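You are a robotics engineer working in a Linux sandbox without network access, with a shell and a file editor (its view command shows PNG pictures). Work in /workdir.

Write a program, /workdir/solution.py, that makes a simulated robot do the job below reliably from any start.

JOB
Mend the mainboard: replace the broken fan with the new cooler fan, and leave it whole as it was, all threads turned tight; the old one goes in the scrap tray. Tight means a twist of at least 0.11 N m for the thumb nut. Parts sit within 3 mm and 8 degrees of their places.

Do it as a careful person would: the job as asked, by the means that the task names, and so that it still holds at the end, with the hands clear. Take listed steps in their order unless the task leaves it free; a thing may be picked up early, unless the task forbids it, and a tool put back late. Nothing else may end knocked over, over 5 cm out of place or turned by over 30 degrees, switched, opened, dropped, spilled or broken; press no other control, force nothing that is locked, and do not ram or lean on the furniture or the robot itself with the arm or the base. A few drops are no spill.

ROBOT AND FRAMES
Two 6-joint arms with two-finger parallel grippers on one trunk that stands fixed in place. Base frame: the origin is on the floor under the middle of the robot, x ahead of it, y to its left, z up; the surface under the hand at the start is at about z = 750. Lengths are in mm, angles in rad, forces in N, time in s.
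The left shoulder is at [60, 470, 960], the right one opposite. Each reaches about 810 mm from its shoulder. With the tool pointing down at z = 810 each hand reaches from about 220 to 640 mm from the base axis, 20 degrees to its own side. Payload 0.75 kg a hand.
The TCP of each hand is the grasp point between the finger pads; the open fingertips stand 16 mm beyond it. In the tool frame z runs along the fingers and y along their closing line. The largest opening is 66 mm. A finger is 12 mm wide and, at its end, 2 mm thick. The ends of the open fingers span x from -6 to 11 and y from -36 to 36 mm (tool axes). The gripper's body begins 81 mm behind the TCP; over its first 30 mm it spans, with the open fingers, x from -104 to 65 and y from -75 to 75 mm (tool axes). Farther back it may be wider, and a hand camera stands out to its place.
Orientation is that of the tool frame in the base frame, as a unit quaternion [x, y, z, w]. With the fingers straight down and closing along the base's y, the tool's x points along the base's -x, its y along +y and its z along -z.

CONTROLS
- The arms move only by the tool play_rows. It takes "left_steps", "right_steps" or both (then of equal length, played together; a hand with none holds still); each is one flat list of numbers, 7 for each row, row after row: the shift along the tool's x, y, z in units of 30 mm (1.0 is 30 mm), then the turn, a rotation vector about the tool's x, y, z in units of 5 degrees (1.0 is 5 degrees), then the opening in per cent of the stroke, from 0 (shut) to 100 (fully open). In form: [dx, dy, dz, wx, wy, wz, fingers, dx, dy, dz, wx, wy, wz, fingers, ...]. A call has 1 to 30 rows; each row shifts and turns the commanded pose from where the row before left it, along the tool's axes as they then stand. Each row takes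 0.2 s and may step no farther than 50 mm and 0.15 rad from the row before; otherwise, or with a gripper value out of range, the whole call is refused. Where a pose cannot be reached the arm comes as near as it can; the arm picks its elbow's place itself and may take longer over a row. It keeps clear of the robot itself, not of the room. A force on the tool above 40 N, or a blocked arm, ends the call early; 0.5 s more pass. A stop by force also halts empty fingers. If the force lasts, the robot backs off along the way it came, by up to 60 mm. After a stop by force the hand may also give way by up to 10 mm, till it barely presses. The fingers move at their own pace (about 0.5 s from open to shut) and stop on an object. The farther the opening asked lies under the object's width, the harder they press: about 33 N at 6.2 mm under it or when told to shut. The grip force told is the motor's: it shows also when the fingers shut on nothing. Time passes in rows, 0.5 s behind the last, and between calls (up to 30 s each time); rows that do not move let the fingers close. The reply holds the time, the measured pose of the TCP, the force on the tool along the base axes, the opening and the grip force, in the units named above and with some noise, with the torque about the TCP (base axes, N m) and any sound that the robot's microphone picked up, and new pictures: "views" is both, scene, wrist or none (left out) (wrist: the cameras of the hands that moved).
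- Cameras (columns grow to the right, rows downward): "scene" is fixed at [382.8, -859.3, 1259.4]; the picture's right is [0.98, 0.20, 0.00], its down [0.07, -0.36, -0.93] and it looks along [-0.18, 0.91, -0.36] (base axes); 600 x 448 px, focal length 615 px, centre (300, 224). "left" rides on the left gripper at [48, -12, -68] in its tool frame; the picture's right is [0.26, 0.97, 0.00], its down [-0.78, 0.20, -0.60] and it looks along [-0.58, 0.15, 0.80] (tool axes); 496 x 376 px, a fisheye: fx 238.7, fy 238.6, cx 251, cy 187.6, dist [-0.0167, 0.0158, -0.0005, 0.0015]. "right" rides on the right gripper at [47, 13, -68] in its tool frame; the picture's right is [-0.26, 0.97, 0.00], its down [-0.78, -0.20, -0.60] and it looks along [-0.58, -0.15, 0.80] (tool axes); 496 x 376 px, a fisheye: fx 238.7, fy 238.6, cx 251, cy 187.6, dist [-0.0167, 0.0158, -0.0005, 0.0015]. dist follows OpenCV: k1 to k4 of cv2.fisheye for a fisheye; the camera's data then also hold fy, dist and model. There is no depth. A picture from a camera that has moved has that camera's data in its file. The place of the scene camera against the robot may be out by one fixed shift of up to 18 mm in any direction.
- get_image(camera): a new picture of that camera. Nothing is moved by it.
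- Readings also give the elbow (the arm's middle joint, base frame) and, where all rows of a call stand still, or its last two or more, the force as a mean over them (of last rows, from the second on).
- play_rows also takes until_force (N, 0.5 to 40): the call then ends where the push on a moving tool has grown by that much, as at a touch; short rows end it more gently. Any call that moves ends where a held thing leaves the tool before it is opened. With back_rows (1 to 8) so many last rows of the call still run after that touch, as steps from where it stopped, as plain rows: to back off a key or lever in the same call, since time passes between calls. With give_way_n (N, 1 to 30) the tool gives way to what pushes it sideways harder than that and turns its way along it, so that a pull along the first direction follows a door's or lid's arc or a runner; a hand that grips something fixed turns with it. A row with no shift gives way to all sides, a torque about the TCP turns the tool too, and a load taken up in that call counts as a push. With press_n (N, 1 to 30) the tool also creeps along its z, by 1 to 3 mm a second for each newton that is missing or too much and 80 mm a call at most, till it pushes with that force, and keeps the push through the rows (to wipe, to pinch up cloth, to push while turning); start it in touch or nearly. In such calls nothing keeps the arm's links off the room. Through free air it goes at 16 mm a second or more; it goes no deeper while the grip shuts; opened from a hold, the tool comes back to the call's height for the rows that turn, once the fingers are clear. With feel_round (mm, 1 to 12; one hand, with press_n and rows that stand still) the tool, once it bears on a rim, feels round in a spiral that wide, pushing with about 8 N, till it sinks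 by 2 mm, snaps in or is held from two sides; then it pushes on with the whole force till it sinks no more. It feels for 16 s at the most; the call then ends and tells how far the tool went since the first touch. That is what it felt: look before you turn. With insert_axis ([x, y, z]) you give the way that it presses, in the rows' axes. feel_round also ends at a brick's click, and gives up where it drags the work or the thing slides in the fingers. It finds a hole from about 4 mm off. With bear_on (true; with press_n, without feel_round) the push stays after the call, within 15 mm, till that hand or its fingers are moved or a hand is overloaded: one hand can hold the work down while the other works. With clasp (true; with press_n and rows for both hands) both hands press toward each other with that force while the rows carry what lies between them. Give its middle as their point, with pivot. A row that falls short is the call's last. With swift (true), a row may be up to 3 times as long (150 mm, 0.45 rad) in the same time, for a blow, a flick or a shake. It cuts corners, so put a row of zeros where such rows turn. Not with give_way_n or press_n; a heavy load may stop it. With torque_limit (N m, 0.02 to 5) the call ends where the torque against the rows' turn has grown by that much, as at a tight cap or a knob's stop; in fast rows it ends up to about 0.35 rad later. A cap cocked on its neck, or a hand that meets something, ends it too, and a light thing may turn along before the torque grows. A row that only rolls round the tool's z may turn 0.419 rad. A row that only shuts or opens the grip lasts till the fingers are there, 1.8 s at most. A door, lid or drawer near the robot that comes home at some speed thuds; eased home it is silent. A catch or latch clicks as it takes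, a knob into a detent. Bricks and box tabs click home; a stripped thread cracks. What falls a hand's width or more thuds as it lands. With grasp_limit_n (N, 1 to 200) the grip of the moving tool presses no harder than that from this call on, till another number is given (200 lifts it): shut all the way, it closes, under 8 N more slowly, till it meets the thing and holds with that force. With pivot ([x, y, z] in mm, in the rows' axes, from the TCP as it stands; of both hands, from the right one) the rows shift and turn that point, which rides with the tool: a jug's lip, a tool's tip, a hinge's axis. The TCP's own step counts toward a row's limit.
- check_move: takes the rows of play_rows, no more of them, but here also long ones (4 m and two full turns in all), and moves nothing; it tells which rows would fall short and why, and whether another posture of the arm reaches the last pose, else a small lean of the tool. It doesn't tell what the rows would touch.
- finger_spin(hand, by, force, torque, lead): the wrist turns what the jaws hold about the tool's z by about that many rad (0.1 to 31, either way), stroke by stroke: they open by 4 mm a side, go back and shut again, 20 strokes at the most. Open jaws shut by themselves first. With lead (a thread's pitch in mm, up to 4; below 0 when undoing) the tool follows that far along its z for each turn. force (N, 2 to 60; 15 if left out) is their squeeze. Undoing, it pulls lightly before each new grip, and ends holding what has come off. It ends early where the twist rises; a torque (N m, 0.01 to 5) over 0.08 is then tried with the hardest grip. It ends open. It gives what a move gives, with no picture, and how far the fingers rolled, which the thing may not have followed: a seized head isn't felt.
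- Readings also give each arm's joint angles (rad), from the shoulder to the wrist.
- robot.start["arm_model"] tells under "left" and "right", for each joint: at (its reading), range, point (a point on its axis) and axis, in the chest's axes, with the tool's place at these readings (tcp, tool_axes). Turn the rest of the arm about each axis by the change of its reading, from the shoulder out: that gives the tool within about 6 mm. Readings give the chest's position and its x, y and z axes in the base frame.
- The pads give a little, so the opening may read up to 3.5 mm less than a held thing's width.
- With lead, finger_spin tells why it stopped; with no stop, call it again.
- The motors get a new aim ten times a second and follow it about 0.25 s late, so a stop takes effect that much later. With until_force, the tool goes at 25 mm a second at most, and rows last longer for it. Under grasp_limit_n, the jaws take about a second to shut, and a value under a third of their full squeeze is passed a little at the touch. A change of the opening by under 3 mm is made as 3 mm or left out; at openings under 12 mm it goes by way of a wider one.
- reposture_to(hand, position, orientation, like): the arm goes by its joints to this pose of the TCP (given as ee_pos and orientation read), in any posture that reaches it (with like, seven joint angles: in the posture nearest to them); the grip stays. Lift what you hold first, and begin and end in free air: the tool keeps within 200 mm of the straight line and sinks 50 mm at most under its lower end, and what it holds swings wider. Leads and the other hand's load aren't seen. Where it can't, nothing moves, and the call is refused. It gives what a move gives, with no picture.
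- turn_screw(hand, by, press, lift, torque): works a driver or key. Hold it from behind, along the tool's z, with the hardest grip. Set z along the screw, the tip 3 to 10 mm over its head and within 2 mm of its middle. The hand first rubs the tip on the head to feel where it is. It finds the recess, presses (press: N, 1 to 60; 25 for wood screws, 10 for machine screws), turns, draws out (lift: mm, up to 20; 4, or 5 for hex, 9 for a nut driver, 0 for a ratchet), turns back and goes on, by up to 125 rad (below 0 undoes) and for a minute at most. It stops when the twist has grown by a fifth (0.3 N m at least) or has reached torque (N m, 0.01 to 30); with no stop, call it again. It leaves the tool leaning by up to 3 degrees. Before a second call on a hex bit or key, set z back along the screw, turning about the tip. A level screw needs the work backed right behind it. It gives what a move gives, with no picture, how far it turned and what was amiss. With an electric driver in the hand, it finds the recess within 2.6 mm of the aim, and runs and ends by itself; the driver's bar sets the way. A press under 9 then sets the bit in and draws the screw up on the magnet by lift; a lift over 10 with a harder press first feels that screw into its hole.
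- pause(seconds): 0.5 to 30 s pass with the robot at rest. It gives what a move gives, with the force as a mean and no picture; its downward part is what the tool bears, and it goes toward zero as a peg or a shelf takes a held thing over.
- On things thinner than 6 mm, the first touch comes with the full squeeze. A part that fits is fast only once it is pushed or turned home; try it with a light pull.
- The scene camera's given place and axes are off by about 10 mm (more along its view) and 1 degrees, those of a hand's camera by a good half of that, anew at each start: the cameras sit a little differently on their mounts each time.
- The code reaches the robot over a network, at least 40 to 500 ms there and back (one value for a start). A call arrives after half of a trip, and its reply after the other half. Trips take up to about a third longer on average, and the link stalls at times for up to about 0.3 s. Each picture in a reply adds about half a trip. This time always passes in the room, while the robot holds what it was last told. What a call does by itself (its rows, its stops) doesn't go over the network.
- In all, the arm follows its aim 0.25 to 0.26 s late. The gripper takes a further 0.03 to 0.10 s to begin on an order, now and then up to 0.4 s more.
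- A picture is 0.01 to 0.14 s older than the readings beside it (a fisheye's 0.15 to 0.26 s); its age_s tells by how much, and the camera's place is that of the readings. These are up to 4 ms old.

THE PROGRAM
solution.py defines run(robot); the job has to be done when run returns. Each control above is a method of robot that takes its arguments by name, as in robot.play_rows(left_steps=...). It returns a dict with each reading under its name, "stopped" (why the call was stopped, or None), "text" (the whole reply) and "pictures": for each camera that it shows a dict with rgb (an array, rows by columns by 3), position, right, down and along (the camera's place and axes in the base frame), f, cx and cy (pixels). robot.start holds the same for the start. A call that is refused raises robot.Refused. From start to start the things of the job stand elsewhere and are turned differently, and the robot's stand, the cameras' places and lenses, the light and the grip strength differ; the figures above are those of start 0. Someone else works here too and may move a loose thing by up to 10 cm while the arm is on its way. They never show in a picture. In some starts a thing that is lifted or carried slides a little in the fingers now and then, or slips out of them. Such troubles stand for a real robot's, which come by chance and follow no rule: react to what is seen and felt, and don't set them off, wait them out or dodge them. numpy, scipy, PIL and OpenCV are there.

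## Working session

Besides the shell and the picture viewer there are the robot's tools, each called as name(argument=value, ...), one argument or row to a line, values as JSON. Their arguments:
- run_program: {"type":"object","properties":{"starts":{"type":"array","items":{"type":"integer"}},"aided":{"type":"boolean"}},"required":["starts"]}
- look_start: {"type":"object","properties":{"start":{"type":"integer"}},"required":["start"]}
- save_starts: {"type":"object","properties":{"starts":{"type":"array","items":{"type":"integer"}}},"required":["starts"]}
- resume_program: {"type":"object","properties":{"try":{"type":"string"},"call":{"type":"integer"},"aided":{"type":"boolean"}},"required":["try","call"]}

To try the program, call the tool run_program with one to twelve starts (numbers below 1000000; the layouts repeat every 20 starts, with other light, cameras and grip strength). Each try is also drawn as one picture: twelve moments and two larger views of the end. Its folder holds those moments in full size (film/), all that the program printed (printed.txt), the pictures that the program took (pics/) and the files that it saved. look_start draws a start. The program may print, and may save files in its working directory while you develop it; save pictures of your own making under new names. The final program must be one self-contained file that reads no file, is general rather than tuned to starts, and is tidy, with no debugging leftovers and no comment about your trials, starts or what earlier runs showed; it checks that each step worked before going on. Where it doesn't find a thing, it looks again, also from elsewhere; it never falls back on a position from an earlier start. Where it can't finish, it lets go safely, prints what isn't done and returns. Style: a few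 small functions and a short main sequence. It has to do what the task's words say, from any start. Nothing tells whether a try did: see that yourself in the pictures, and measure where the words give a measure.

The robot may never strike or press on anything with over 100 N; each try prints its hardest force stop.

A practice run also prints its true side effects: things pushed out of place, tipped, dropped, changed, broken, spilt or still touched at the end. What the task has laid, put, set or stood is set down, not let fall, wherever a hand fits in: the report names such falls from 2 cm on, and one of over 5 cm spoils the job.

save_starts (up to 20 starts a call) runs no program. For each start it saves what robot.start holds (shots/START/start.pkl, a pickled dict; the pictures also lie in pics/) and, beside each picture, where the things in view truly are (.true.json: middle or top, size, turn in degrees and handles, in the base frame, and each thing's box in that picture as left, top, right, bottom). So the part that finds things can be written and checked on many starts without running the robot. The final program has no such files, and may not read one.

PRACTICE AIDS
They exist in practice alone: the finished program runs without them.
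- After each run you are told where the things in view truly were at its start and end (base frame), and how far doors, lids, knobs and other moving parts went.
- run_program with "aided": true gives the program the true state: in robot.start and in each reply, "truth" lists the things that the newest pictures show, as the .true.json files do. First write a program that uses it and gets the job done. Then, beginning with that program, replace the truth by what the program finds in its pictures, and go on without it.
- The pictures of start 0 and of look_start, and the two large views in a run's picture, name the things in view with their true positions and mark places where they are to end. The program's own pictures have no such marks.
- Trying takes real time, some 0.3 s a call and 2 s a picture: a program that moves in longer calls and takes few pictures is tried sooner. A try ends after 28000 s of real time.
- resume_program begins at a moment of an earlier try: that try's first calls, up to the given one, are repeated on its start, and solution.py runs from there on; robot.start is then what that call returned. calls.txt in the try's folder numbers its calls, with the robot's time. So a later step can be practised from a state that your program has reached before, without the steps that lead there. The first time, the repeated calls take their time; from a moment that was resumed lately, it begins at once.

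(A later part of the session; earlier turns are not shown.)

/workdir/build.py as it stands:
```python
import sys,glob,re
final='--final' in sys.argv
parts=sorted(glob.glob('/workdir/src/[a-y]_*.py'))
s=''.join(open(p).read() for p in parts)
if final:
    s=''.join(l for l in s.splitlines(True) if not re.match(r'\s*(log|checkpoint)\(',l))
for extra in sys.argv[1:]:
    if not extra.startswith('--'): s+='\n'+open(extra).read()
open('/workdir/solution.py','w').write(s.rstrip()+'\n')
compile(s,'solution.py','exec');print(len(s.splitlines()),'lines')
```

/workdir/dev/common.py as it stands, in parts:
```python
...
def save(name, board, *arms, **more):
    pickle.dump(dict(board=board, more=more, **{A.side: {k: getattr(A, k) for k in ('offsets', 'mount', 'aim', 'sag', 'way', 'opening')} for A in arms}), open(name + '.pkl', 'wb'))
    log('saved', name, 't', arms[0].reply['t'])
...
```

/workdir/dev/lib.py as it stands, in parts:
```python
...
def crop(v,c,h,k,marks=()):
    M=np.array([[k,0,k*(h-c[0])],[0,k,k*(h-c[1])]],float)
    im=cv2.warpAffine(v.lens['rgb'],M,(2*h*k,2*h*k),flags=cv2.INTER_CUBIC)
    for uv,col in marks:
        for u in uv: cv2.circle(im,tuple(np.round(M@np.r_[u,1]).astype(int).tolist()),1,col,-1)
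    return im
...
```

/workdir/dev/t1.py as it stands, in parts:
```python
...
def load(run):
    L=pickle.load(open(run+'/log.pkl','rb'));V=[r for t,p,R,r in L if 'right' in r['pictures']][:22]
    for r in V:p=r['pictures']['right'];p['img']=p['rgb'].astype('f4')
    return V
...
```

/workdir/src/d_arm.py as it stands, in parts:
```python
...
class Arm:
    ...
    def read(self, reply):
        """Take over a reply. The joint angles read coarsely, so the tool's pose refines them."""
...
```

```bash
cd /workdir; cat src/g_*.py src/h_*.py; cat dev/dbg.py
```

```text
# ---------------------------------------------------------------- taking and setting down

def see_load(arm, view):
    """Measure how the part sits in the fingers, where it may have slid down."""
    part = arm.load
    spread = [2, 2, 2, .01, .08, 1e-4] if part.round else [3, 3, 2, .02, .1, .03]
    guesses = [raised(view.tool @ arm.held, -slide) for slide in (0, 3, 6)]
    seen = fit_part(view, part, guesses, spread, tries=15)
    if seen is None:
        raise Mishap(f"the {part.name} does not sit well in the fingers")
    arm.held = inv(view.tool) @ seen


def see_load_and_board(bench, arm):
    view = arm.look()
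    see_load(arm, view)
    bench.see_board(arm, view)


def shut_on(arm, part, place, grip):
    """Set the fingers round a part that stands at this place, and shut them."""
    arm.settle(place @ grip, .8, 10)
    held = inv(arm.tool) @ place
    arm.jaws(0)
    log('shut', part.name, arm.width, arm.reply[arm.side + '_grip_force'], held[:3, 3], arm.reply[arm.side + '_contact_force'], 'call', CALLS[0])
    if not arm.grips(part):
        raise Mishap(f"the fingers missed the {part.name}")
    arm.load, arm.held = part, pose((0, -held[1, 3], 0)) @ held


def take_from_bench(bench, arm, part, grip):
    bench.use(arm).opening = part.opening
    for height, leeway in ((CLEAR - (part.place @ grip)[2, 3], 22), (35, 10)):
        before = part.place
        arm.travel(raised(before @ grip, height))
        if not bench.see_part(arm.look(), part, 120) or apart(before, part.place) > leeway:
            raise Mishap(f"the {part.name} is not where it was")
    shut_on(arm, part, part.place, grip)
    arm.move(raised(arm.tool, 35), 10)
    see_load(arm, arm.look())


def over_seat(bench, arm, part):
    arm.travel(raised(bench.board @ part.seat @ part.grip(), CLEAR - TABLE - TIP - 2 - part.seat[2, 3]))


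def take_from_stack(bench, arm, part, refuge):
    """Draw a part off its studs; `refuge` is where it is to be set down."""
    bench.use(arm).opening = part.opening
    over_seat(bench, arm, part)
    bench.see_board(arm, arm.look())
    place = unscrew(bench, arm, part) if part.threaded else bench.board @ part.seat
    shut_on(arm, part, place, part.grip())
    part.seated, part.place = False, refuge
    arm.move(arm.tool @ arm.held @ pose((0, 0, bench.board[2, 3] + STUD_TOP + 10 - place[2, 3])) @ inv(arm.held), 4)
    see_load_and_board(bench, arm)


def set_down(bench, arm, place):
    """Lower the held part till it stands at this place, let go and see that it is there."""
    part = arm.load
    arm.travel(raised(place @ inv(arm.held), 35))
    see_load(arm, arm.look())
    arm.settle(raised(place @ inv(arm.held), 9), 2, 10)
    arm.touch_down(arm.tool, 20)
    standing = levelled(arm.tool @ arm.held)
    log('down', part.name, show(inv(place) @ standing), arm.reply[arm.side + '_contact_force'])
    if standing[2, 3] > place[2, 3] + 6:
        raise Mishap(f"something lies under the {part.name}")
    part.place, part.astray = standing, False
    arm.let_go(part.opening)
    arm.move(raised(arm.tool, 38), 10)
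    if not bench.see_part(arm.look(), part, 10):
        raise Mishap(f"the {part.name} is not where it was set down")


def shift(bench, part, wish, suits):
    """Move a part to a bare place near `wish` that suits, with whichever hand can."""
    for arm in (bench.right, bench.left):
        if part.seated:
            grips = [part.grip()] * (arm is bench.right)
        else:
            grips = list(bench.grips(arm, part, part.place))
        for place in bench.free_places(arm, part, wish) if grips else ():
            grip = next((grip for grip in grips if bench.works(arm, part, place, grip)), None)
            if grip is not None and suits(place):
                log('shift', part.name, arm.side, show(place), show(grip))
                if part.seated:
                    take_from_stack(bench, arm, part, place)
                else:
                    take_from_bench(bench, arm, part, grip)
                return set_down(bench, arm, place)
    part.found = False
    raise Mishap(f"there is no way to move the {part.name} to a free place")


# ---------------------------------------------------------------- studs and threads

ROLL = 2.75  # half a stroke of the wrist, rad
RISE = 4.6  # how high a nut stands over its seat when it has left the thread
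TWIST = .11  # N m that count as tight


def off_seat(bench, arm):
    """Where the held part's foot is, from the middle of its seat."""
    return (inv(bench.board @ arm.load.seat) @ arm.tool @ arm.held)[:3, 3]


def on_studs(bench, arm, height, aside=(0, 0)):
    """The tool's pose that puts the held part in line with its seat, this high over it."""
    return bench.board @ arm.load.seat @ pose((*aside, height)) @ inv(arm.held)


def line_up(bench, arm, height):
    """Hold the part in line with its studs, by a new look at both."""
    arm.settle(on_studs(bench, arm, height + 1.5), 1.5, 6)
    see_load_and_board(bench, arm)
    arm.settle(on_studs(bench, arm, height), .7, 6)


def slide_on(bench, arm, part):
    """Lower the held part over its studs onto its seat, steering it past every catch."""
    height = STUD_TOP - part.seat[2, 3]
    for attempt in range(8):
        line_up(bench, arm, height + 2)
        height, aside, caught = off_seat(bench, arm)[2], np.zeros(2), 0
        while caught < 8:
            before, dither = height, .4 * DICE.normal(size=2) * (caught > 0)
            arm.move(on_studs(bench, arm, max(height - 3, -2), aside + dither), touching=True)
            *error, height = off_seat(bench, arm)
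            log('  slide', caught, show(inv(bench.board @ part.seat) @ arm.tool @ arm.held), arm.reply[arm.side + '_contact_force'], aside)
            if height < 1.2 + attempt / 2:
                return
            aside = np.clip(aside - .6 * np.array(error), -1.5, 1.5)
            caught = caught + 1 if height > before - 1 else 0
    raise Mishap(f"the {part.name} does not go onto its studs")


def start_nut(bench, arm, nut):
    """Set the held nut down here and there on the tip of its stud till it sinks into the lead of the thread."""
    top = STUD_TOP - nut.seat[2, 3]
    for attempt in range(12):
        line_up(bench, arm, top + 2.5)
        aside = .2 * np.sqrt(attempt) * np.array([np.cos(2.4 * attempt), np.sin(2.4 * attempt)])
        arm.touch_down(on_studs(bench, arm, top + 1.5, aside), 9)
        *error, height = off_seat(bench, arm)
        log('  peck', off_seat(bench, arm), arm.reply[arm.side + '_contact_force'])
        if height < top - 1 and norm(error) < 1.8:
            return
    raise Mishap("the thumb nut does not go onto its stud")


def see_on_studs(bench, arm, part, most=0.0):
    """Check that a part is on its studs, at most this high over its seat. Returns that height."""
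    view = arm.look()
    bench.see_board(arm, view)
    seat = bench.board @ part.seat
    spread = [.4, .4, 3, .005, .005, 1e-4] if part.round else [.5, .5, 3, .05, .05, .02]
    seen = fit_part(view, part, [raised(seat, most / 2)], spread, tries=12)
    log('seat', part.name, None if seen is None else show(inv(seat) @ seen))
    if seen is not None:
        off = inv(seat) @ seen
        if norm(off[:2, 3]) < 2.5 and -4 < off[2, 3] < most + 3 and norm(turn_of(off)) < .1:
            return off[2, 3]
    part.lose(seat)
    raise Mishap(f"the {part.name} is not on its studs")


def round_nut(bench, arm, nut, roll):
    """Turn the wrist to `roll` and set its axis on a nut, the open fingers deep round it. Returns the nut's height."""
    arm.play([arm.eased(roll)], [nut.opening])
    height = see_on_studs(bench, arm, nut, RISE)
    goal = raised(bench.board @ nut.seat, np.clip(height, 0, RISE)) @ nut.grip() @ pose((PAD, 0, 3))
    arm.settle(goal @ pose(turn=(0, 0, yaw_of(inv(goal) @ arm.tool))), 1, 10)
    log('nut at', height)
    return height


def unscrew(bench, arm, nut):
    """Turn a nut off its thread, and leave the open fingers round it. Returns its place."""
    spare = 3  # strokes to go on with once it is seen to be nearly off
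    for _ in range(16):
        spare -= round_nut(bench, arm, nut, ROLL) > RISE - 1.3
        aim = arm.eased()
        arm.play([aim, aim, np.r_[aim[:5], -ROLL]], [nut.opening, 0, 0])
        arm.jaws(nut.opening)
        if not spare:
            round_nut(bench, arm, nut, 0.0)
            place = raised(bench.board @ nut.seat, RISE)
            return place @ pose(turn=(0, 0, -yaw_of(inv(place @ nut.grip()) @ arm.tool)))
    raise Mishap("a thumb nut does not come off")


def tighten(bench, arm, nut):
    """Turn a nut down its thread till it takes the full twist, or as much of it as the pads pass on.

    The twist is the best mean of three readings, less what the wrist shows while the nut runs free."""
    twists, slips = [], 0
    for _ in range(16):
        height = round_nut(bench, arm, nut, -ROLL)
        arm.jaws(0)
        width, slipping, tight = arm.width, False, False
        while arm.aim[5] < ROLL - .05 and not slipping and not tight:
            step = 2 * ROLL if height > 2.5 else .12 if sum(twists[-2:]) > .16 else .4
            arm.play([arm.eased(min(arm.aim[5] + step, ROLL))] * 3)
            twists.append(arm.reply[arm.side + "_ft_torque"][2])
            log('  twist', arm.q[5], twists[-1], 9 * (arm.aim - arm.q)[5], arm.width)
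            slipping = arm.width < width - .35
            slips += slipping
            twist = np.convolve(twists, np.ones(3) / 3).max() - min(np.median(twists), .05)
            tight = height < 2.5 and twist > TWIST + (.07 if slips < 3 else .02)
        arm.let_go(nut.opening)
        if tight:
            log('tight', twist, slips)
            return
    raise Mishap("a thumb nut does not get tight")


# ---------------------------------------------------------------- the job

def parking(bench):
    return apply(bench.board, (-10, -160, 0))[:2]


def get_ready(bench, fan):
    """Find the board, calibrate both arms on it, and find the new fan."""
    if bench.board is None:
        view, seen = find_board(bench.use(bench.right))
        board = calibrate(bench.right, seen, [(bench.right.q, view, seen)])
        bench.board = align((bench.right, bench.left), (board, calibrate(bench.use(bench.left), board, [])))
        fan.place = upright(*MIDDLE + (100, 40), bench.board[2, 3], yaw_of(bench.board))
    bench.find_part(fan)


def lay_aside(bench, part):
    """Take a part off the stack and lay it on the bench."""
    bench.find_part(part)
    if part.seated or part.astray:
        shift(bench, part, parking(bench), lambda place: True)


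def scrap(bench, part):
    """Put a part in the scrap tray, handing it over on the bench if need be."""
    def grip_for_tray(place):
        goal = upright(*bench.tray[:2, 3], bench.board[2, 3] + TRAY_FLOOR, yaw_of(place))
        grips = bench.grips(arm, part, place)
        return next((grip for grip in grips if bench.works(arm, part, goal, grip)), None)

    arm = bench.left
    bench.find_tray()
    bench.find_part(part)
    if not part.seated and apart(part.place, bench.tray) < 45:
        return
    if part.seated or grip_for_tray(part.place) is None:
        shift(bench, part, MIDDLE, lambda place: grip_for_tray(place) is not None)
    take_from_bench(bench, arm, part, grip_for_tray(part.place))
    floor = bench.board[2, 3] + TRAY_FLOOR
    arm.travel(upright(*bench.tray[:2, 3], CLEAR - TIP, yaw_of(part.place)) @ inv(arm.held))
    view = arm.look()
    bench.tray = search_tray(view, bench.tray[:2, 3], [apply(view.tool @ arm.held, part.body)])
    if bench.tray is None:
        raise Mishap("the scrap tray is not where it was")
    set_down(bench, arm, upright(*bench.tray[:2, 3], floor, yaw_of(part.place)))


def put_on(bench, part):
    """Put a part on its seat, handing it over on the bench if need be."""
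    def handy(place):
        return bench.works(arm, part, place, part.grip())

    arm = bench.right
    bench.find_part(part)
    if not part.seated:
        if not handy(part.place):
            shift(bench, part, MIDDLE if part.place[1, 3] > -100 else parking(bench), handy)
        take_from_bench(bench, arm, part, part.grip())
        over_seat(bench, arm, part)
        see_load_and_board(bench, arm)
        (start_nut if part.threaded else slide_on)(bench, arm, part)
        part.seated, part.astray = True, False
        arm.let_go(part.opening)
    if part.threaded:
        tighten(bench, arm, part)
    arm.move(raised(arm.tool, CLEAR - arm.tool[2, 3]), 10)
    over_seat(bench, arm, part)
    see_on_studs(bench, arm, part)


def empty_hands(bench):
    """Take the hands up, and set down what they still hold."""
    for arm in (bench.left, bench.right):
        part = arm.load
        if part and not arm.grips(part):
            arm.load = None
            part.lose(arm.tool @ arm.held)
            log('dropped', part.name, show(arm.tool))
        if not arm.load:
            arm.let_go(min(max(arm.width + 12, 30), STROKE))
        if arm.tool[2, 3] < CLEAR - 8:
            arm.move(raised(arm.tool, CLEAR - arm.tool[2, 3]), 6)
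        if arm.load:
            set_down(bench, arm, part.place)


def recover(bench, part):
    """After a mishap: make sure of the board, and see whether a part gone astray is on its studs after all."""
    empty_hands(bench)
    if bench.board is not None:
        seen = find_board(bench.use(bench.right))[1]
        bench.board = upright(*seen[:2, 3], bench.board[2, 3], yaw_of(seen))
        if part.astray and not part.found and apart(part.place, bench.board) < 50:
            over_seat(bench, bench.right, part)
            with suppress(Mishap):
                see_on_studs(bench, bench.right, part, RISE * part.threaded)
                part.seated, part.astray = True, False


def clear_hands(bench, _):
    empty_hands(bench)
    for arm in (bench.left, bench.right):
        bench.use(arm)


def persist(bench, step, part):
    """Do a step, beginning it again after each mishap. Returns whether it worked."""
    for attempt in range(10):
        try:
            if attempt:
                recover(bench, part)
            checkpoint(bench, step, part)
            step(bench, part)
            return True
        except (Mishap, bench.right.robot.Refused, np.linalg.LinAlgError) as mishap:
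            print(f"Mishap: {mishap}.")
            log('MISHAP', mishap, 'call', CALLS[0])
    return False


def steps_of(bench):
    return [(get_ready, bench.new_fan),
            *((lay_aside, part) for part in bench.covers[::-1]),
            (scrap, bench.old_fan),
            *((put_on, part) for part in (bench.new_fan, *bench.covers))]


def run(robot):
    bench = Bench(robot)
    steps = steps_of(bench)
    while steps and persist(bench, *steps[0]):
        steps.pop(0)
    persist(bench, clear_hands, bench.new_fan)
    if steps:
        print("Not done:", ", ".join(f"{step.__name__} ({part.name})" for step, part in steps))
    else:
        print("The fan is replaced and both thumb nuts are tight.")
import pickle, time, os, sys, re
np.set_printoptions(precision=2, suppress=True, linewidth=200)
_LOG = open('log.txt', 'w'); CALLS = [0]; NOW = [0.]; SHOTS = []
def show(T): return np.r_[T[:3, 3], np.degrees(turn_of(T))]
def log(*a):
    print('%4d' % NOW[0], *[round(float(x), 2) if isinstance(x, (float, np.floating)) else x for x in a], file=_LOG, flush=True)
def truth(reply, *names):
    return [(t['name'], t.get('centre', t.get('top')), t.get('yaw'), t.get('tilt')) for t in reply.get('truth', []) if not names or any(n in t['name'] for n in names)]
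def words(r):
    return ' | '.join(l for l in r['text'].splitlines() if not l.startswith(('left_', 'right_', 'chest', 't:', 'truth', 'left joints', 'right joints')))[:600]
def checkpoint(bench, step, part):
    log('=====', step.__name__, part.name, 'call', CALLS[0])
    keep = [(A, A.__dict__.pop('robot'), A.__dict__.pop('reply')) for A in (bench.left, bench.right)]
    plain = lambda o: {k: v for k, v in o.__dict__.items() if k != 'load'}
    parts = [bench.old_fan, bench.new_fan, *bench.covers]
    pickle.dump(dict(left=plain(bench.left), right=plain(bench.right), board=bench.board, tray=bench.tray, parts=[(p.seated, p.place, p.found) for p in parts], step=step.__name__, part=parts.index(part), t=NOW[0]), open('cp%04d.pkl' % CALLS[0], 'wb'))
    for A, r, reply in keep: A.robot, A.reply = r, reply
_read, _look, _run = Arm.read, Arm.look, run
def read(self, reply):
    if reply is not self.robot.start:
        CALLS[0] += 1; NOW[0] = reply['t']
        if re.sub(r"stops so far[^|]*", "", words(reply)).strip(): log('WORDS', words(reply))
    return _read(self, reply)
def look(self):
    v = _look(self)
    fr = sys._getframe(1)
    SHOTS.append(dict(tag=fr.f_code.co_name + '<' + fr.f_back.f_code.co_name, call=CALLS[0], side=self.side, pic={k: x for k, x in v.lens.items() if k != 'rgb'}, tool=v.tool, mount=self.mount, width=self.width, truth=self.reply.get('truth'), load=self.load and self.load.name, held=self.held))
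    log('look', SHOTS[-1]['tag'], CALLS[0])
    return v
Arm.read, Arm.look = read, look
def run(robot):
    try: _run(robot)
    finally: pickle.dump(SHOTS, open('shots.pkl', 'wb'))
def restore(robot):
    import glob, re
    first = robot.start
    best = None
    for path in open('/workdir/dev/resume.txt').read().split():
        d = pickle.load(open(path, 'rb'))
        if abs(d['t'] - first['t']) < 3 and norm((d['right']['aim'] - np.array(first['right_joint angles'])[JOINTS])) < .08: break
    else: raise Exception('no checkpoint')
    n = re.search(r'start(\d+)', path).group(1)
    class Shim:
        start = pickle.load(open(f'/workdir/shots/{n}/start.pkl', 'rb'))
    bench = Bench(Shim)
    CALLS[0] = int(re.search(r'cp(\d+)', path).group(1))
    for A in (bench.left, bench.right):
        A.__dict__.update(d[A.side]); A.robot = robot; _read(A, first)
    bench.board, bench.tray = d['board'], d['tray']
    parts = [bench.old_fan, bench.new_fan, *bench.covers]
    for p, s in zip(parts, d['parts']): p.seated, p.place, p.found = s
    return bench, d['step'], parts[d['part']]
def run(robot):
    try:
        if 'arm_model' in robot.start: _run(robot)
        else:
            bench, name, part = restore(robot)
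            todo = steps_of(bench)
            i = [k for k, (s, p) in enumerate(todo) if s.__name__ == name and p is part][0]
            for step, part in todo[i:i + int(os.environ.get('NSTEPS', open('/workdir/dev/nsteps.txt').read()))]: persist(bench, step, part)
    finally: pickle.dump(SHOTS, open('shots.pkl', 'wb'))
```

```bash
cd /workdir; cp -r src src_v4; python3 build.py --final; grep -n "log(\|show(\|CALLS\|open(\|pickle\|truth" solution.py; awk 'length>120{print FILENAME": "FNR": "length}' solution.py; cat dev/ed.py
```

```text
1121 lines
solution.py: 566: 134
solution.py: 570: 122
solution.py: 681: 122
solution.py: 732: 122
solution.py: 775: 125
def sub(p,a,b):
    p='/workdir/src/'+p; s=open(p).read(); assert s.count(a)==1,(p,a,s.count(a)); open(p,'w').write(s.replace(a,b))
def cut(p,a,b,new):
    p='/workdir/src/'+p; s=open(p).read(); i=s.index(a); j=s.index(b,i) if b else len(s); open(p,'w').write(s[:i]+new+s[j:])
```

```bash
cd /workdir; ls runs | tail -3; ls runs/028*; ls runs/028*/start35* | head -30; head -20 runs/028*/start35*/log.txt; head -8 runs/028*/start35*/calls.txt | cut -c1-600
```

```text
028_start43
028_start44
028_start45
runs/028_start33:
calls.txt
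cp0000.pkl
cp0040.pkl
cp0123.pkl
cp0214.pkl
cp0246.pkl
cp0281.pkl
cp0311.pkl
cp0347.pkl
cp0382.pkl
cp0442.pkl
cp0544.pkl
cp0611.pkl
cp0657.pkl
cp0698.pkl
cp0730.pkl
cp0770.pkl
cp0916.pkl
cp1043.pkl
film
film.png
log.txt
pics
printed.txt
shots.pkl
solution.py

runs/028_start35:
calls.txt
cp0000.pkl
cp0003.pkl
cp0045.pkl
cp0116.pkl
cp0199.pkl
cp0228.pkl
cp0254.pkl
cp0279.pkl
cp0308.pkl
cp0340.pkl
cp0403.pkl
cp0475.pkl
cp0535.pkl
cp0568.pkl
cp0600.pkl
cp0624.pkl
cp0653.pkl
cp0764.pkl
cp0863.pkl
film
film.png
log.txt
pics
printed.txt
shots.pkl
solution.py

runs/028_start36:
calls.txt
cp0000.pkl
cp0042.pkl
cp0155.pkl
cp0245.pkl
cp0279.pkl
cp0304.pkl
cp0339.pkl
cp0381.pkl
cp0413.pkl
cp0462.pkl
cp0500.pkl
cp0653.pkl
cp0692.pkl
cp0745.pkl
cp0782.pkl
cp0823.pkl
cp0866.pkl
cp1018.pkl
cp1160.pkl
film
film.png
log.txt
pics
printed.txt
shots.pkl
solution.py

runs/028_start37:
calls.txt
cp0000.pkl
cp0040.pkl
cp0116.pkl
cp0198.pkl
cp0229.pkl
cp0257.pkl
cp0289.pkl
cp0314.pkl
cp0345.pkl
cp0391.pkl
cp0420.pkl
cp0478.pkl
cp0596.pkl
cp0646.pkl
cp0720.pkl
cp0749.pkl
cp0788.pkl
cp0935.pkl
cp1065.pkl
film
film.png
log.txt
pics
printed.txt
shots.pkl
solution.py

runs/028_start38:
calls.txt
cp0000.pkl
cp0040.pkl
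cp0147.pkl
cp0258.pkl
cp0287.pkl
cp0316.pkl
cp0343.pkl
cp0372.pkl
cp0407.pkl
cp0470.pkl
cp0584.pkl
cp0657.pkl
cp0694.pkl
cp0735.pkl
cp0776.pkl
cp0818.pkl
cp0975.pkl
cp1113.pkl
film
film.png
log.txt
pics
printed.txt
shots.pkl
solution.py

runs/028_start39:
calls.txt
cp0000.pkl
cp0040.pkl
cp0131.pkl
cp0216.pkl
cp0244.pkl
cp0281.pkl
cp0307.pkl
cp0335.pkl
cp0367.pkl
cp0439.pkl
cp0585.pkl
cp0671.pkl
cp0719.pkl
cp0757.pkl
cp0792.pkl
cp0823.pkl
cp0941.pkl
cp1097.pkl
film
film.png
log.txt
pics
printed.txt
shots.pkl
solution.py

runs/028_start40:
calls.txt
cp0000.pkl
cp0042.pkl
cp0128.pkl
cp0207.pkl
cp0240.pkl
cp0276.pkl
cp0307.pkl
cp0341.pkl
cp0371.pkl
cp0438.pkl
cp0531.pkl
cp0605.pkl
cp0641.pkl
cp0673.pkl
cp0701.pkl
cp0724.pkl
cp0867.pkl
cp0985.pkl
film
film.png
log.txt
pics
printed.txt
shots.pkl
solution.py

runs/028_start41:
calls.txt
cp0000.pkl
cp0042.pkl
cp0144.pkl
cp0222.pkl
cp0248.pkl
cp0281.pkl
cp0311.pkl
cp0349.pkl
cp0377.pkl
cp0426.pkl
cp0456.pkl
cp0544.pkl
cp0584.pkl
cp0621.pkl
cp0624.pkl
cp0664.pkl
cp0699.pkl
cp0728.pkl
cp0856.pkl
cp0991.pkl
film
film.png
log.txt
pics
printed.txt
shots.pkl
solution.py

runs/028_start42:
calls.txt
cp0000.pkl
cp0040.pkl
cp0134.pkl
cp0233.pkl
cp0265.pkl
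cp0299.pkl
cp0337.pkl
cp0368.pkl
cp0400.pkl
cp0465.pkl
cp0592.pkl
cp0653.pkl
cp0708.pkl
cp0744.pkl
cp0792.pkl
cp0823.pkl
cp0949.pkl
cp1068.pkl
film
film.png
log.txt
pics
printed.txt
shots.pkl
solution.py

runs/028_start43:
calls.txt
cp0000.pkl
cp0040.pkl
cp0128.pkl
cp0228.pkl
cp0261.pkl
cp0291.pkl
cp0322.pkl
cp0354.pkl
cp0386.pkl
cp0448.pkl
cp0491.pkl
cp0585.pkl
cp0643.pkl
cp0687.pkl
cp0738.pkl
cp0766.pkl
cp0808.pkl
cp0916.pkl
cp1041.pkl
film
film.png
log.txt
pics
printed.txt
shots.pkl
solution.py

runs/028_start44:
calls.txt
cp0000.pkl
cp0040.pkl
cp0120.pkl
cp0218.pkl
cp0248.pkl
cp0285.pkl
cp0316.pkl
cp0345.pkl
cp0374.pkl
cp0438.pkl
cp0451.pkl
cp0550.pkl
cp0593.pkl
cp0640.pkl
cp0673.pkl
cp0699.pkl
cp0727.pkl
cp0874.pkl
cp0995.pkl
film
film.png
log.txt
pics
printed.txt
shots.pkl
solution.py

runs/028_start45:
calls.txt
cp0000.pkl
cp0042.pkl
cp0118.pkl
cp0205.pkl
cp0234.pkl
cp0260.pkl
cp0291.pkl
cp0320.pkl
cp0350.pkl
cp0413.pkl
cp0464.pkl
cp0517.pkl
cp0586.pkl
cp0630.pkl
cp0658.pkl
cp0690.pkl
cp0840.pkl
cp0953.pkl
film
film.png
log.txt
pics
printed.txt
shots.pkl
solution.pyls: cannot access 'runs/028*/start35*': No such file or directory
head: cannot open 'runs/028*/start35*/log.txt' for reading: No such file or directory
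head: cannot open 'runs/028*/start35*/calls.txt' for reading: No such file or directory
```

```bash
cd /workdir; head -12 runs/028_start35/log.txt | cut -c1-700; head -6 runs/028_start35/calls.txt | cut -c1-900; ls runs/028_start35/film; ls shots | tr '\n' ' '
```

```text
   0 ===== get_ready cooler fan call 0
   2 WORDS stops so far: 1 | stopped in row 8 (left hand): the arm was blocked; the commanded pose is now the measured one
   2 MISHAP stopped in row 8 (left hand): the arm was blocked; the commanded pose is now the measured one call 1
   4 ===== get_ready cooler fan call 3
  13 look find_board<get_ready 6
  13   board 0.96 0 [  4.37 -15.83   8.26  -1.39   0.68   4.32]
  13   calibration [-0.    0.01 -0.06  0.5  -0.98 -0.96] [-1.15 -0.02  4.98] 0.01 0.02 0.0
  18 look look_at<calibrate 8
  18   board 0.95 0 [-1.64  1.42 -0.35 -0.06  0.45 -0.08]
  18   calibration [-0.    0.06  0.09  0.7  -1.74 -0.35] [-0.47  0.49  3.57] 0.05 0.37 0.0
  22 look look_at<calibrate 10
  22   board 0.94 0 [-0.1  -0.84 -1.05 -0.58 -0.16 -0.16]
1 2.2 s play_rows
2 3.5 s play_rows
3 4.8 s play_rows
4 8.1 s play_rows
5 12.4 s play_rows
6 13.3 s play_rows
00_0s.png
01_55s.png
02_93s.png
03_159s.png
04_225s.png
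05_352s.png
06_486s.png
07_702s.png
08_820s.png
09_1010s.png
10_1183s.png
11_1453s.png
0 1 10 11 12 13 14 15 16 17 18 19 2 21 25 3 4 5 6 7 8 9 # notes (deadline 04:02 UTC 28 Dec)
```

save_starts(
  starts=[35],
)

```text
shots/35: start.pkl, pics/000_scene.true.json, pics/000_right.true.json, pics/000_left.true.json
```

```bash
cd /workdir; cat > dev/w1.py <<'E'
import pickle,glob,numpy as np,sys
np.set_printoptions(precision=3,suppress=True,linewidth=200)
for n in sorted(int(p.split('/')[1]) for p in glob.glob('shots/*/start.pkl')):
    s=pickle.load(open(f'shots/{n}/start.pkl','rb'))
    print(n,np.array(s['left_ee_pos']),np.array(s['left_joint angles']),np.array(s['left_elbow']),np.array(s['right_ee_pos']))
E
python3 dev/w1.py; python3 - <<'E'
from PIL import Image
a=Image.open('/workdir/shots/35/pics/000_scene.png');b=Image.open('/workdir/runs/028_start35/film/01_55s.png');print(a.size,b.size)
c=Image.new('RGB',(a.width+b.width,max(a.height,b.height)));c.paste(a,(0,0));c.paste(b,(a.width,0));c.save('/workdir/v/z.png')
E
```

```text
0 [351.8  20.1 991.7] [0.995 0.726 0.    0.689 0.    1.745 0.99 ] [ 193.1  266.1 1144.9] [ 395.1 -469.6 1034.7]
1 [ 283.1   52.7 1042.4] [1.079 0.428 0.    1.03  0.003 1.702 1.075] [ 144.  313. 1208.] [ 402.  -331.9 1036.3]
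2 [ 282.1   62.1 1062.9] [1.073 0.4   0.    1.005 0.    1.752 1.068] [ 142.1  319.  1212.9] [ 397.7 -333.5 1029. ]
3 [349.3  43.7 992.1] [0.974 0.604 0.    0.904 0.002 1.653 0.969] [ 182.8  288.  1172.9] [ 405.1 -362.3 1066.4]
4 [349.8  37.6 992.3] [0.981 0.632 0.    0.853 0.    1.674 0.974] [ 186.   282.9 1166.9] [ 366.6 -281.  1033. ]
5 [351.5  -1.3 991.5] [1.016 0.909 0.    0.344 0.002 1.909 1.011] [ 204.   237.9 1097. ] [ 306.6 -422.5 1075.9]
6 [348.8  45.3 992.4] [ 0.974  0.595  0.     0.918 -0.002  1.648  0.969] [ 182.1  290.1 1174.9] [ 344.8 -281.7 1023.2]
7 [287.5  -5.8 991.8] [1.124 0.667 0.    0.794 0.002 1.698 1.119] [ 160.   260.2 1159.1] [ 402.3 -390.9 1086.1]
8 [352.9  -2.2 992.1] [ 1.016  0.939  0.     0.283 -0.002  1.937  1.012] [ 205.9  233.9 1089.1] [ 311.2 -408.8 1019.6]
9 [ 284.6   47.8 1062.5] [1.082 0.466 0.    0.901 0.    1.792 1.077] [ 148.   303.9 1201. ] [ 339.7 -242.2 1102.1]
10 [285.7 -32.9 991.9] [1.148 0.855 0.    0.447 0.    1.859 1.141] [ 168.9  228.  1111.9] [ 287.6 -304.4 1120.2]
11 [ 347.    60.  1017.2] [0.96  0.541 0.    0.93  0.002 1.689 0.955] [ 178.   302.  1187.1] [ 300.3 -186.6 1097.4]
12 [ 287.5   -7.9 1019.7] [1.126 0.714 0.    0.616 0.002 1.829 1.121] [ 164.   252.1 1147.9] [ 326.9 -260.4 1114.8]
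13 [ 349.7   40.  1013.9] [0.977 0.635 0.    0.777 0.002 1.749 0.97 ] [ 186.1  283.1 1166.1] [ 368.7 -248.2 1037.6]
14 [351.4  20.8 991.8] [0.995 0.719 0.    0.7   0.    1.74  0.99 ] [ 191.9  267.  1146. ] [ 347.  -310.7 1101. ]
15 [286.2 -23.8 992.1] [1.14  0.777 0.    0.595 0.002 1.789 1.134] [ 165.   240.  1132.1] [ 306.  -327.1 1043.1]
16 [ 348.7   52.  1035.6] [0.967 0.597 0.    0.771 0.    1.792 0.962] [ 184.   291.1 1175.1] [ 339.7 -243.1 1038.6]
17 [285.1 -35.4 991.7] [1.15  0.887 0.    0.387 0.003 1.887 1.145] [ 169.9  223.  1104. ] [ 326.7 -415.4 1121.6]
18 [ 287.5   17.  1067.2] [1.105 0.649 0.    0.567 0.002 1.943 1.098] [ 162.9  264.9 1162.9] [ 389.1 -378.4 1072.5]
19 [ 283.8   48.7 1060.6] [1.082 0.457 0.    0.922 0.002 1.78  1.077] [ 146.8  306.  1203.1] [ 315.2 -274.3 1117.8]
21 [350.9  19.4 991.6] [0.997 0.728 0.    0.688 0.003 1.747 0.99 ] [ 193.   264.9 1145.1] [ 422.3 -382.1 1079. ]
25 [287.  -11.8 991.6] [1.129 0.703 0.    0.731 0.002 1.726 1.124] [ 162.1  254.  1150.1] [ 296.  -402.7 1028.5]
35 [ 395.1  470.8 1035.4] [-0.002 -0.068  0.     1.733  0.     1.491 -0.005] [  99.  470. 1263.] [ 262.5 -409.  1026.4]
(600, 448) (640, 400)
```

View /workdir/v/z.png

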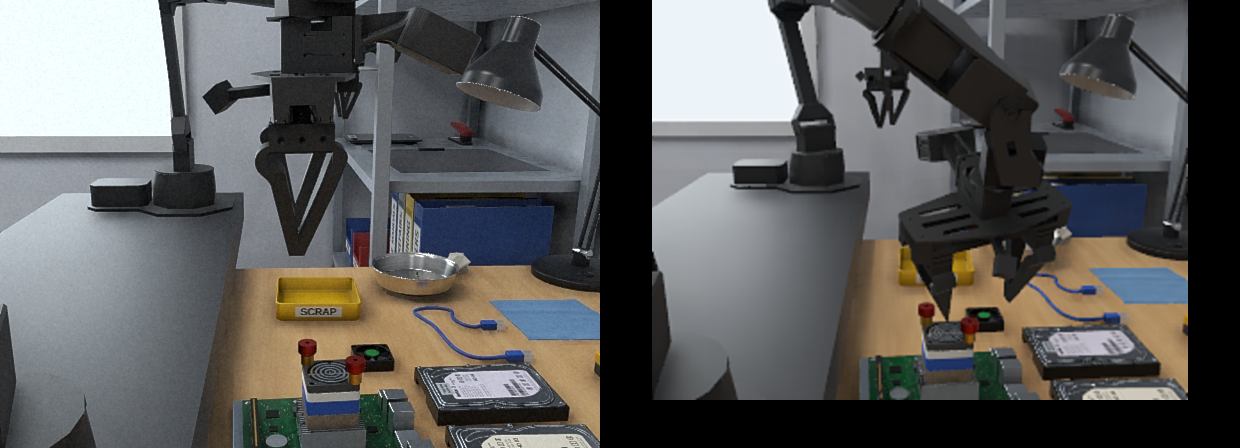

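```bash
cd /workdir; python3 - <<'E'
from PIL import Image
import json
a=Image.open('/workdir/shots/35/pics/000_left.png');b=Image.open('/workdir/runs/028_start35/film/00_0s.png');print(a.size,b.size)
d=Image.open('/workdir/shots/35/pics/000_scene.png').crop((280,0,600,270)).resize((960,810),Image.LANCZOS)
c=Image.new('RGB',(1600,810));c.paste(a,(0,0));c.paste(b,(0,400));c.paste(d,(640,0));c.save('/workdir/v/z.png')
for k in ('left','scene'):
    t=json.load(open(f'/workdir/shots/35/pics/000_{k}.true.json'))
    for x in (t if isinstance(t,list) else t.get('things',t)): print(k,str(x)[:200])
print(open('/workdir/shots/35/pics/000_scene.json').read())
E
```

```text
(496, 376) (640, 400)
left {'name': 'mainboard', 'centre': [297.0, -286.0, 805.0], 'size': [200.0, 190.0, 111.0], 'yaw': -87.0, 'tilt': 0, 'foot_top_z': [750.0, 861.0]}
left {'name': 'cooler fan', 'centre': [372.0, -90.0, 757.0], 'size': [50.0, 50.0, 15.0], 'yaw': -89.0, 'tilt': 0, 'foot_top_z': [750.0, 765.0]}
left {'name': 'air duct', 'centre': [297.0, -286.0, 820.0], 'size': [50.0, 50.0, 14.0], 'yaw': -87.0, 'tilt': 0, 'foot_top_z': [813.0, 827.0]}
left {'name': 'dust filter', 'centre': [297.0, -286.0, 831.0], 'size': [50.0, 50.0, 9.0], 'yaw': -87.0, 'tilt': 0, 'foot_top_z': [827.0, 836.0]}
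left {'name': 'fan grille', 'centre': [297.0, -286.0, 840.0], 'size': [50.0, 50.0, 8.0], 'yaw': -87.0, 'tilt': 0, 'foot_top_z': [836.0, 844.0]}
left {'name': 'brass spacer', 'centre': [276.0, -267.0, 849.0], 'size': [13.0, 13.0, 10.0], 'yaw': -87.0, 'tilt': 0, 'foot_top_z': [844.0, 854.0]}
left {'name': 'brass spacer', 'centre': [319.0, -305.0, 849.0], 'size': [13.0, 13.0, 10.0], 'yaw': -87.0, 'tilt': 0, 'foot_top_z': [844.0, 854.0]}
left {'name': 'thumb nut', 'centre': [276.0, -267.0, 860.0], 'size': [18.0, 18.0, 12.0], 'yaw': -87.0, 'tilt': 0, 'foot_top_z': [854.0, 866.0]}
left {'name': 'thumb nut', 'centre': [319.0, -305.0, 860.0], 'size': [18.0, 18.0, 12.0], 'yaw': -87.0, 'tilt': 0, 'foot_top_z': [854.0, 866.0]}
left {'name': 'broken fan', 'centre': [297.0, -286.0, 805.0], 'size': [50.0, 50.0, 15.0], 'yaw': -87.0, 'tilt': 0, 'foot_top_z': [798.0, 813.0]}
left {'name': 'scrap', 'top': [314.0, 104.0, 754.0], 'size': [124.0, 114.0], 'yaw': -2.0}
left {'name': 'hard drive', 'centre': [492.0, -445.0, 760.0], 'size': [102.0, 147.0, 20.0], 'yaw': -89.0, 'tilt': 0, 'foot_top_z': [750.0, 770.0]}
left {'name': 'hard drive', 'centre': [493.0, -316.0, 760.0], 'size': [102.0, 147.0, 20.0], 'yaw': -91.0, 'tilt': 0, 'foot_top_z': [750.0, 770.0]}
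left {'name': 'cross screwdriver', 'centre': [435.0, -605.0, 765.0], 'size': [204.0, 34.0, 31.0], 'yaw': -86.0, 'tilt': 0, 'foot_top_z': [750.0, 781.0], 'handles': [[431.0, -549.0, 765.0]]}
left {'name': 'computer side cover', 'centre': [680.0, 670.0, 905.0], 'size': [360.0, 337.0, 10.0], 'yaw': -87.0, 'tilt': 0, 'foot_top_z': [900.0, 910.0], 'box': [201, 196, 423, 326]}
left {'name': 'paper ball', 'centre': [588.0, 262.0, 768.0], 'corners': [[610.0, 272.0, 766.0], [588.0, 287.0, 771.0], [564.0, 262.0, 771.0], [585.0, 240.0, 763.0]], 'top_z': 786.0}
scene {'name': 'mainboard', 'centre': [297.0, -286.0, 805.0], 'size': [200.0, 190.0, 111.0], 'yaw': -87.0, 'tilt': 0, 'foot_top_z': [750.0, 861.0], 'box': [233, 389, 435, 448]}
scene {'name': 'cooler fan', 'centre': [372.0, -90.0, 757.0], 'size': [50.0, 50.0, 15.0], 'yaw': -89.0, 'tilt': 0, 'foot_top_z': [750.0, 765.0], 'box': [351, 344, 395, 372]}
scene {'name': 'air duct', 'centre': [297.0, -286.0, 820.0], 'size': [50.0, 50.0, 14.0], 'yaw': -87.0, 'tilt': 0, 'foot_top_z': [813.0, 827.0], 'box': [302, 380, 360, 416]}
scene {'name': 'dust filter', 'centre': [297.0, -286.0, 831.0], 'size': [50.0, 50.0, 9.0], 'yaw': -87.0, 'tilt': 0, 'foot_top_z': [827.0, 836.0], 'box': [302, 369, 360, 402]}
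scene {'name': 'fan grille', 'centre': [297.0, -286.0, 840.0], 'size': [50.0, 50.0, 8.0], 'yaw': -87.0, 'tilt': 0, 'foot_top_z': [836.0, 844.0], 'box': [302, 359, 360, 394]}
scene {'name': 'brass spacer', 'centre': [276.0, -267.0, 849.0], 'size': [13.0, 13.0, 10.0], 'yaw': -87.0, 'tilt': 0, 'foot_top_z': [844.0, 854.0], 'box': [301, 355, 314, 366]}
scene {'name': 'brass spacer', 'centre': [319.0, -305.0, 849.0], 'size': [13.0, 13.0, 10.0], 'yaw': -87.0, 'tilt': 0, 'foot_top_z': [844.0, 854.0], 'box': [348, 373, 362, 385]}
scene {'name': 'thumb nut', 'centre': [276.0, -267.0, 860.0], 'size': [18.0, 18.0, 12.0], 'yaw': -87.0, 'tilt': 0, 'foot_top_z': [854.0, 866.0], 'box': [298, 339, 317, 357]}
scene {'name': 'thumb nut', 'centre': [319.0, -305.0, 860.0], 'size': [18.0, 18.0, 12.0], 'yaw': -87.0, 'tilt': 0, 'foot_top_z': [854.0, 866.0], 'box': [345, 355, 366, 375]}
scene {'name': 'broken fan', 'centre': [297.0, -286.0, 805.0], 'size': [50.0, 50.0, 15.0], 'yaw': -87.0, 'tilt': 0, 'foot_top_z': [798.0, 813.0], 'box': [302, 393, 359, 430]}
scene {'name': 'scrap', 'top': [314.0, 104.0, 754.0], 'size': [124.0, 114.0], 'yaw': -2.0}
scene {'name': 'hard drive', 'centre': [492.0, -445.0, 760.0], 'size': [102.0, 147.0, 20.0], 'yaw': -89.0, 'tilt': 0, 'foot_top_z': [750.0, 770.0]}
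scene {'name': 'hard drive', 'centre': [493.0, -316.0, 760.0], 'size': [102.0, 147.0, 20.0], 'yaw': -91.0, 'tilt': 0, 'foot_top_z': [750.0, 770.0], 'box': [445, 424, 600, 448]}
scene {'name': 'cross screwdriver', 'centre': [435.0, -605.0, 765.0], 'size': [204.0, 34.0, 31.0], 'yaw': -86.0, 'tilt': 0, 'foot_top_z': [750.0, 781.0], 'handles': [[431.0, -549.0, 765.0]]}
scene {'name': 'computer side cover', 'centre': [680.0, 670.0, 905.0], 'size': [360.0, 337.0, 10.0], 'yaw': -87.0, 'tilt': 0, 'foot_top_z': [900.0, 910.0], 'box': [368, 148, 550, 173]}
scene {'name': 'paper ball', 'centre': [588.0, 262.0, 768.0], 'corners': [[610.0, 272.0, 766.0], [588.0, 287.0, 771.0], [564.0, 262.0, 771.0], [585.0, 240.0, 763.0]], 'top_z': 786.0, 'box': [447, 253, 470, 
{"position": [235.5, -837.8, 1121.3], "right": [0.998, -0.0624, 0.0], "down": [-0.0159, -0.2542, -0.967], "along": [0.0604, 0.9651, -0.2547], "f": 615.4, "cx": 300.0, "cy": 224.0, "age_s": 0.018}
```

View /workdir/v/z.png

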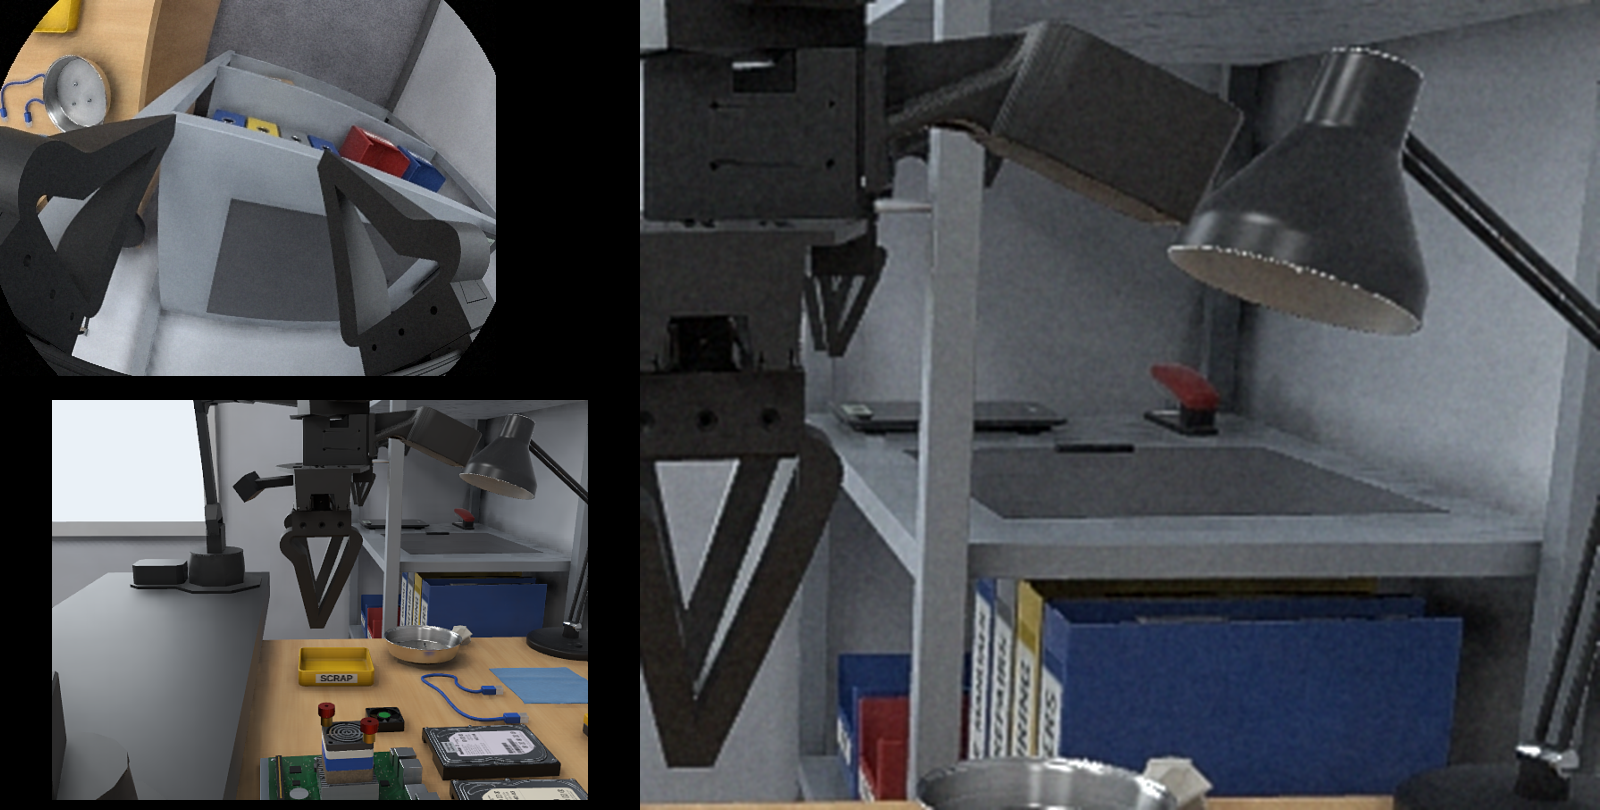

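save_starts(
  starts=[1000,1001,1002,1003,1004,1005,1006,1007,1008,1009,1010,1011,1012,1013,1014,1015,1016,1017,1018,1019],
)

```text
shots/1000: start.pkl, pics/000_scene.true.json, pics/000_right.true.json, pics/000_left.true.json
shots/1001: start.pkl, pics/000_scene.true.json, pics/000_right.true.json, pics/000_left.true.json
shots/1002: start.pkl, pics/000_scene.true.json, pics/000_right.true.json, pics/000_left.true.json
shots/1003: start.pkl, pics/000_scene.true.json, pics/000_right.true.json, pics/000_left.true.json
shots/1004: start.pkl, pics/000_scene.true.json, pics/000_right.true.json, pics/000_left.true.json
shots/1005: start.pkl, pics/000_scene.true.json, pics/000_right.true.json, pics/000_left.true.json
shots/1006: start.pkl, pics/000_scene.true.json, pics/000_right.true.json, pics/000_left.true.json
shots/1007: start.pkl, pics/000_scene.true.json, pics/000_right.true.json, pics/000_left.true.json
shots/1008: start.pkl, pics/000_scene.true.json, pics/000_right.true.json, pics/000_left.true.json
shots/1009: start.pkl, pics/000_scene.true.json, pics/000_right.true.json, pics/000_left.true.json
shots/1010: start.pkl, pics/000_scene.true.json, pics/000_right.true.json, pics/000_left.true.json
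shots/1011: start.pkl, pics/000_scene.true.json, pics/000_right.true.json, pics/000_left.true.json
shots/1012: start.pkl, pics/000_scene.true.json, pics/000_right.true.json, pics/000_left.true.json
shots/1013: start.pkl, pics/000_scene.true.json, pics/000_right.true.json, pics/000_left.true.json
shots/1014: start.pkl, pics/000_scene.true.json, pics/000_right.true.json, pics/000_left.true.json
shots/1015: start.pkl, pics/000_scene.true.json, pics/000_right.true.json, pics/000_left.true.json
shots/1016: start.pkl, pics/000_scene.true.json, pics/000_right.true.json, pics/000_left.true.json
shots/1017: start.pkl, pics/000_scene.true.json, pics/000_right.true.json, pics/000_left.true.json
shots/1018: start.pkl, pics/000_scene.true.json, pics/000_right.true.json, pics/000_left.true.json
shots/1019: start.pkl, pics/000_scene.true.json, pics/000_right.true.json, pics/000_left.true.json
```

save_starts(
  starts=[1020,1021,1022,1023,1024,1025,1026,1027,1028,1029,1030,1031,1032,1033,1034,1035,1036,1037,1038,1039],
)

```text
shots/1020: start.pkl, pics/000_scene.true.json, pics/000_right.true.json, pics/000_left.true.json
shots/1021: start.pkl, pics/000_scene.true.json, pics/000_right.true.json, pics/000_left.true.json
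shots/1022: start.pkl, pics/000_scene.true.json, pics/000_right.true.json, pics/000_left.true.json
shots/1023: start.pkl, pics/000_scene.true.json, pics/000_right.true.json, pics/000_left.true.json
shots/1024: start.pkl, pics/000_scene.true.json, pics/000_right.true.json, pics/000_left.true.json
shots/1025: start.pkl, pics/000_scene.true.json, pics/000_right.true.json, pics/000_left.true.json
shots/1026: start.pkl, pics/000_scene.true.json, pics/000_right.true.json, pics/000_left.true.json
shots/1027: start.pkl, pics/000_scene.true.json, pics/000_right.true.json, pics/000_left.true.json
shots/1028: start.pkl, pics/000_scene.true.json, pics/000_right.true.json, pics/000_left.true.json
shots/1029: start.pkl, pics/000_scene.true.json, pics/000_right.true.json, pics/000_left.true.json
shots/1030: start.pkl, pics/000_scene.true.json, pics/000_right.true.json, pics/000_left.true.json
shots/1031: start.pkl, pics/000_scene.true.json, pics/000_right.true.json, pics/000_left.true.json
shots/1032: start.pkl, pics/000_scene.true.json, pics/000_right.true.json, pics/000_left.true.json
shots/1033: start.pkl, pics/000_scene.true.json, pics/000_right.true.json, pics/000_left.true.json
shots/1034: start.pkl, pics/000_scene.true.json, pics/000_right.true.json, pics/000_left.true.json
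shots/1035: start.pkl, pics/000_scene.true.json, pics/000_right.true.json, pics/000_left.true.json
shots/1036: start.pkl, pics/000_scene.true.json, pics/000_right.true.json, pics/000_left.true.json
shots/1037: start.pkl, pics/000_scene.true.json, pics/000_right.true.json, pics/000_left.true.json
shots/1038: start.pkl, pics/000_scene.true.json, pics/000_right.true.json, pics/000_left.true.json
shots/1039: start.pkl, pics/000_scene.true.json, pics/000_right.true.json, pics/000_left.true.json
```

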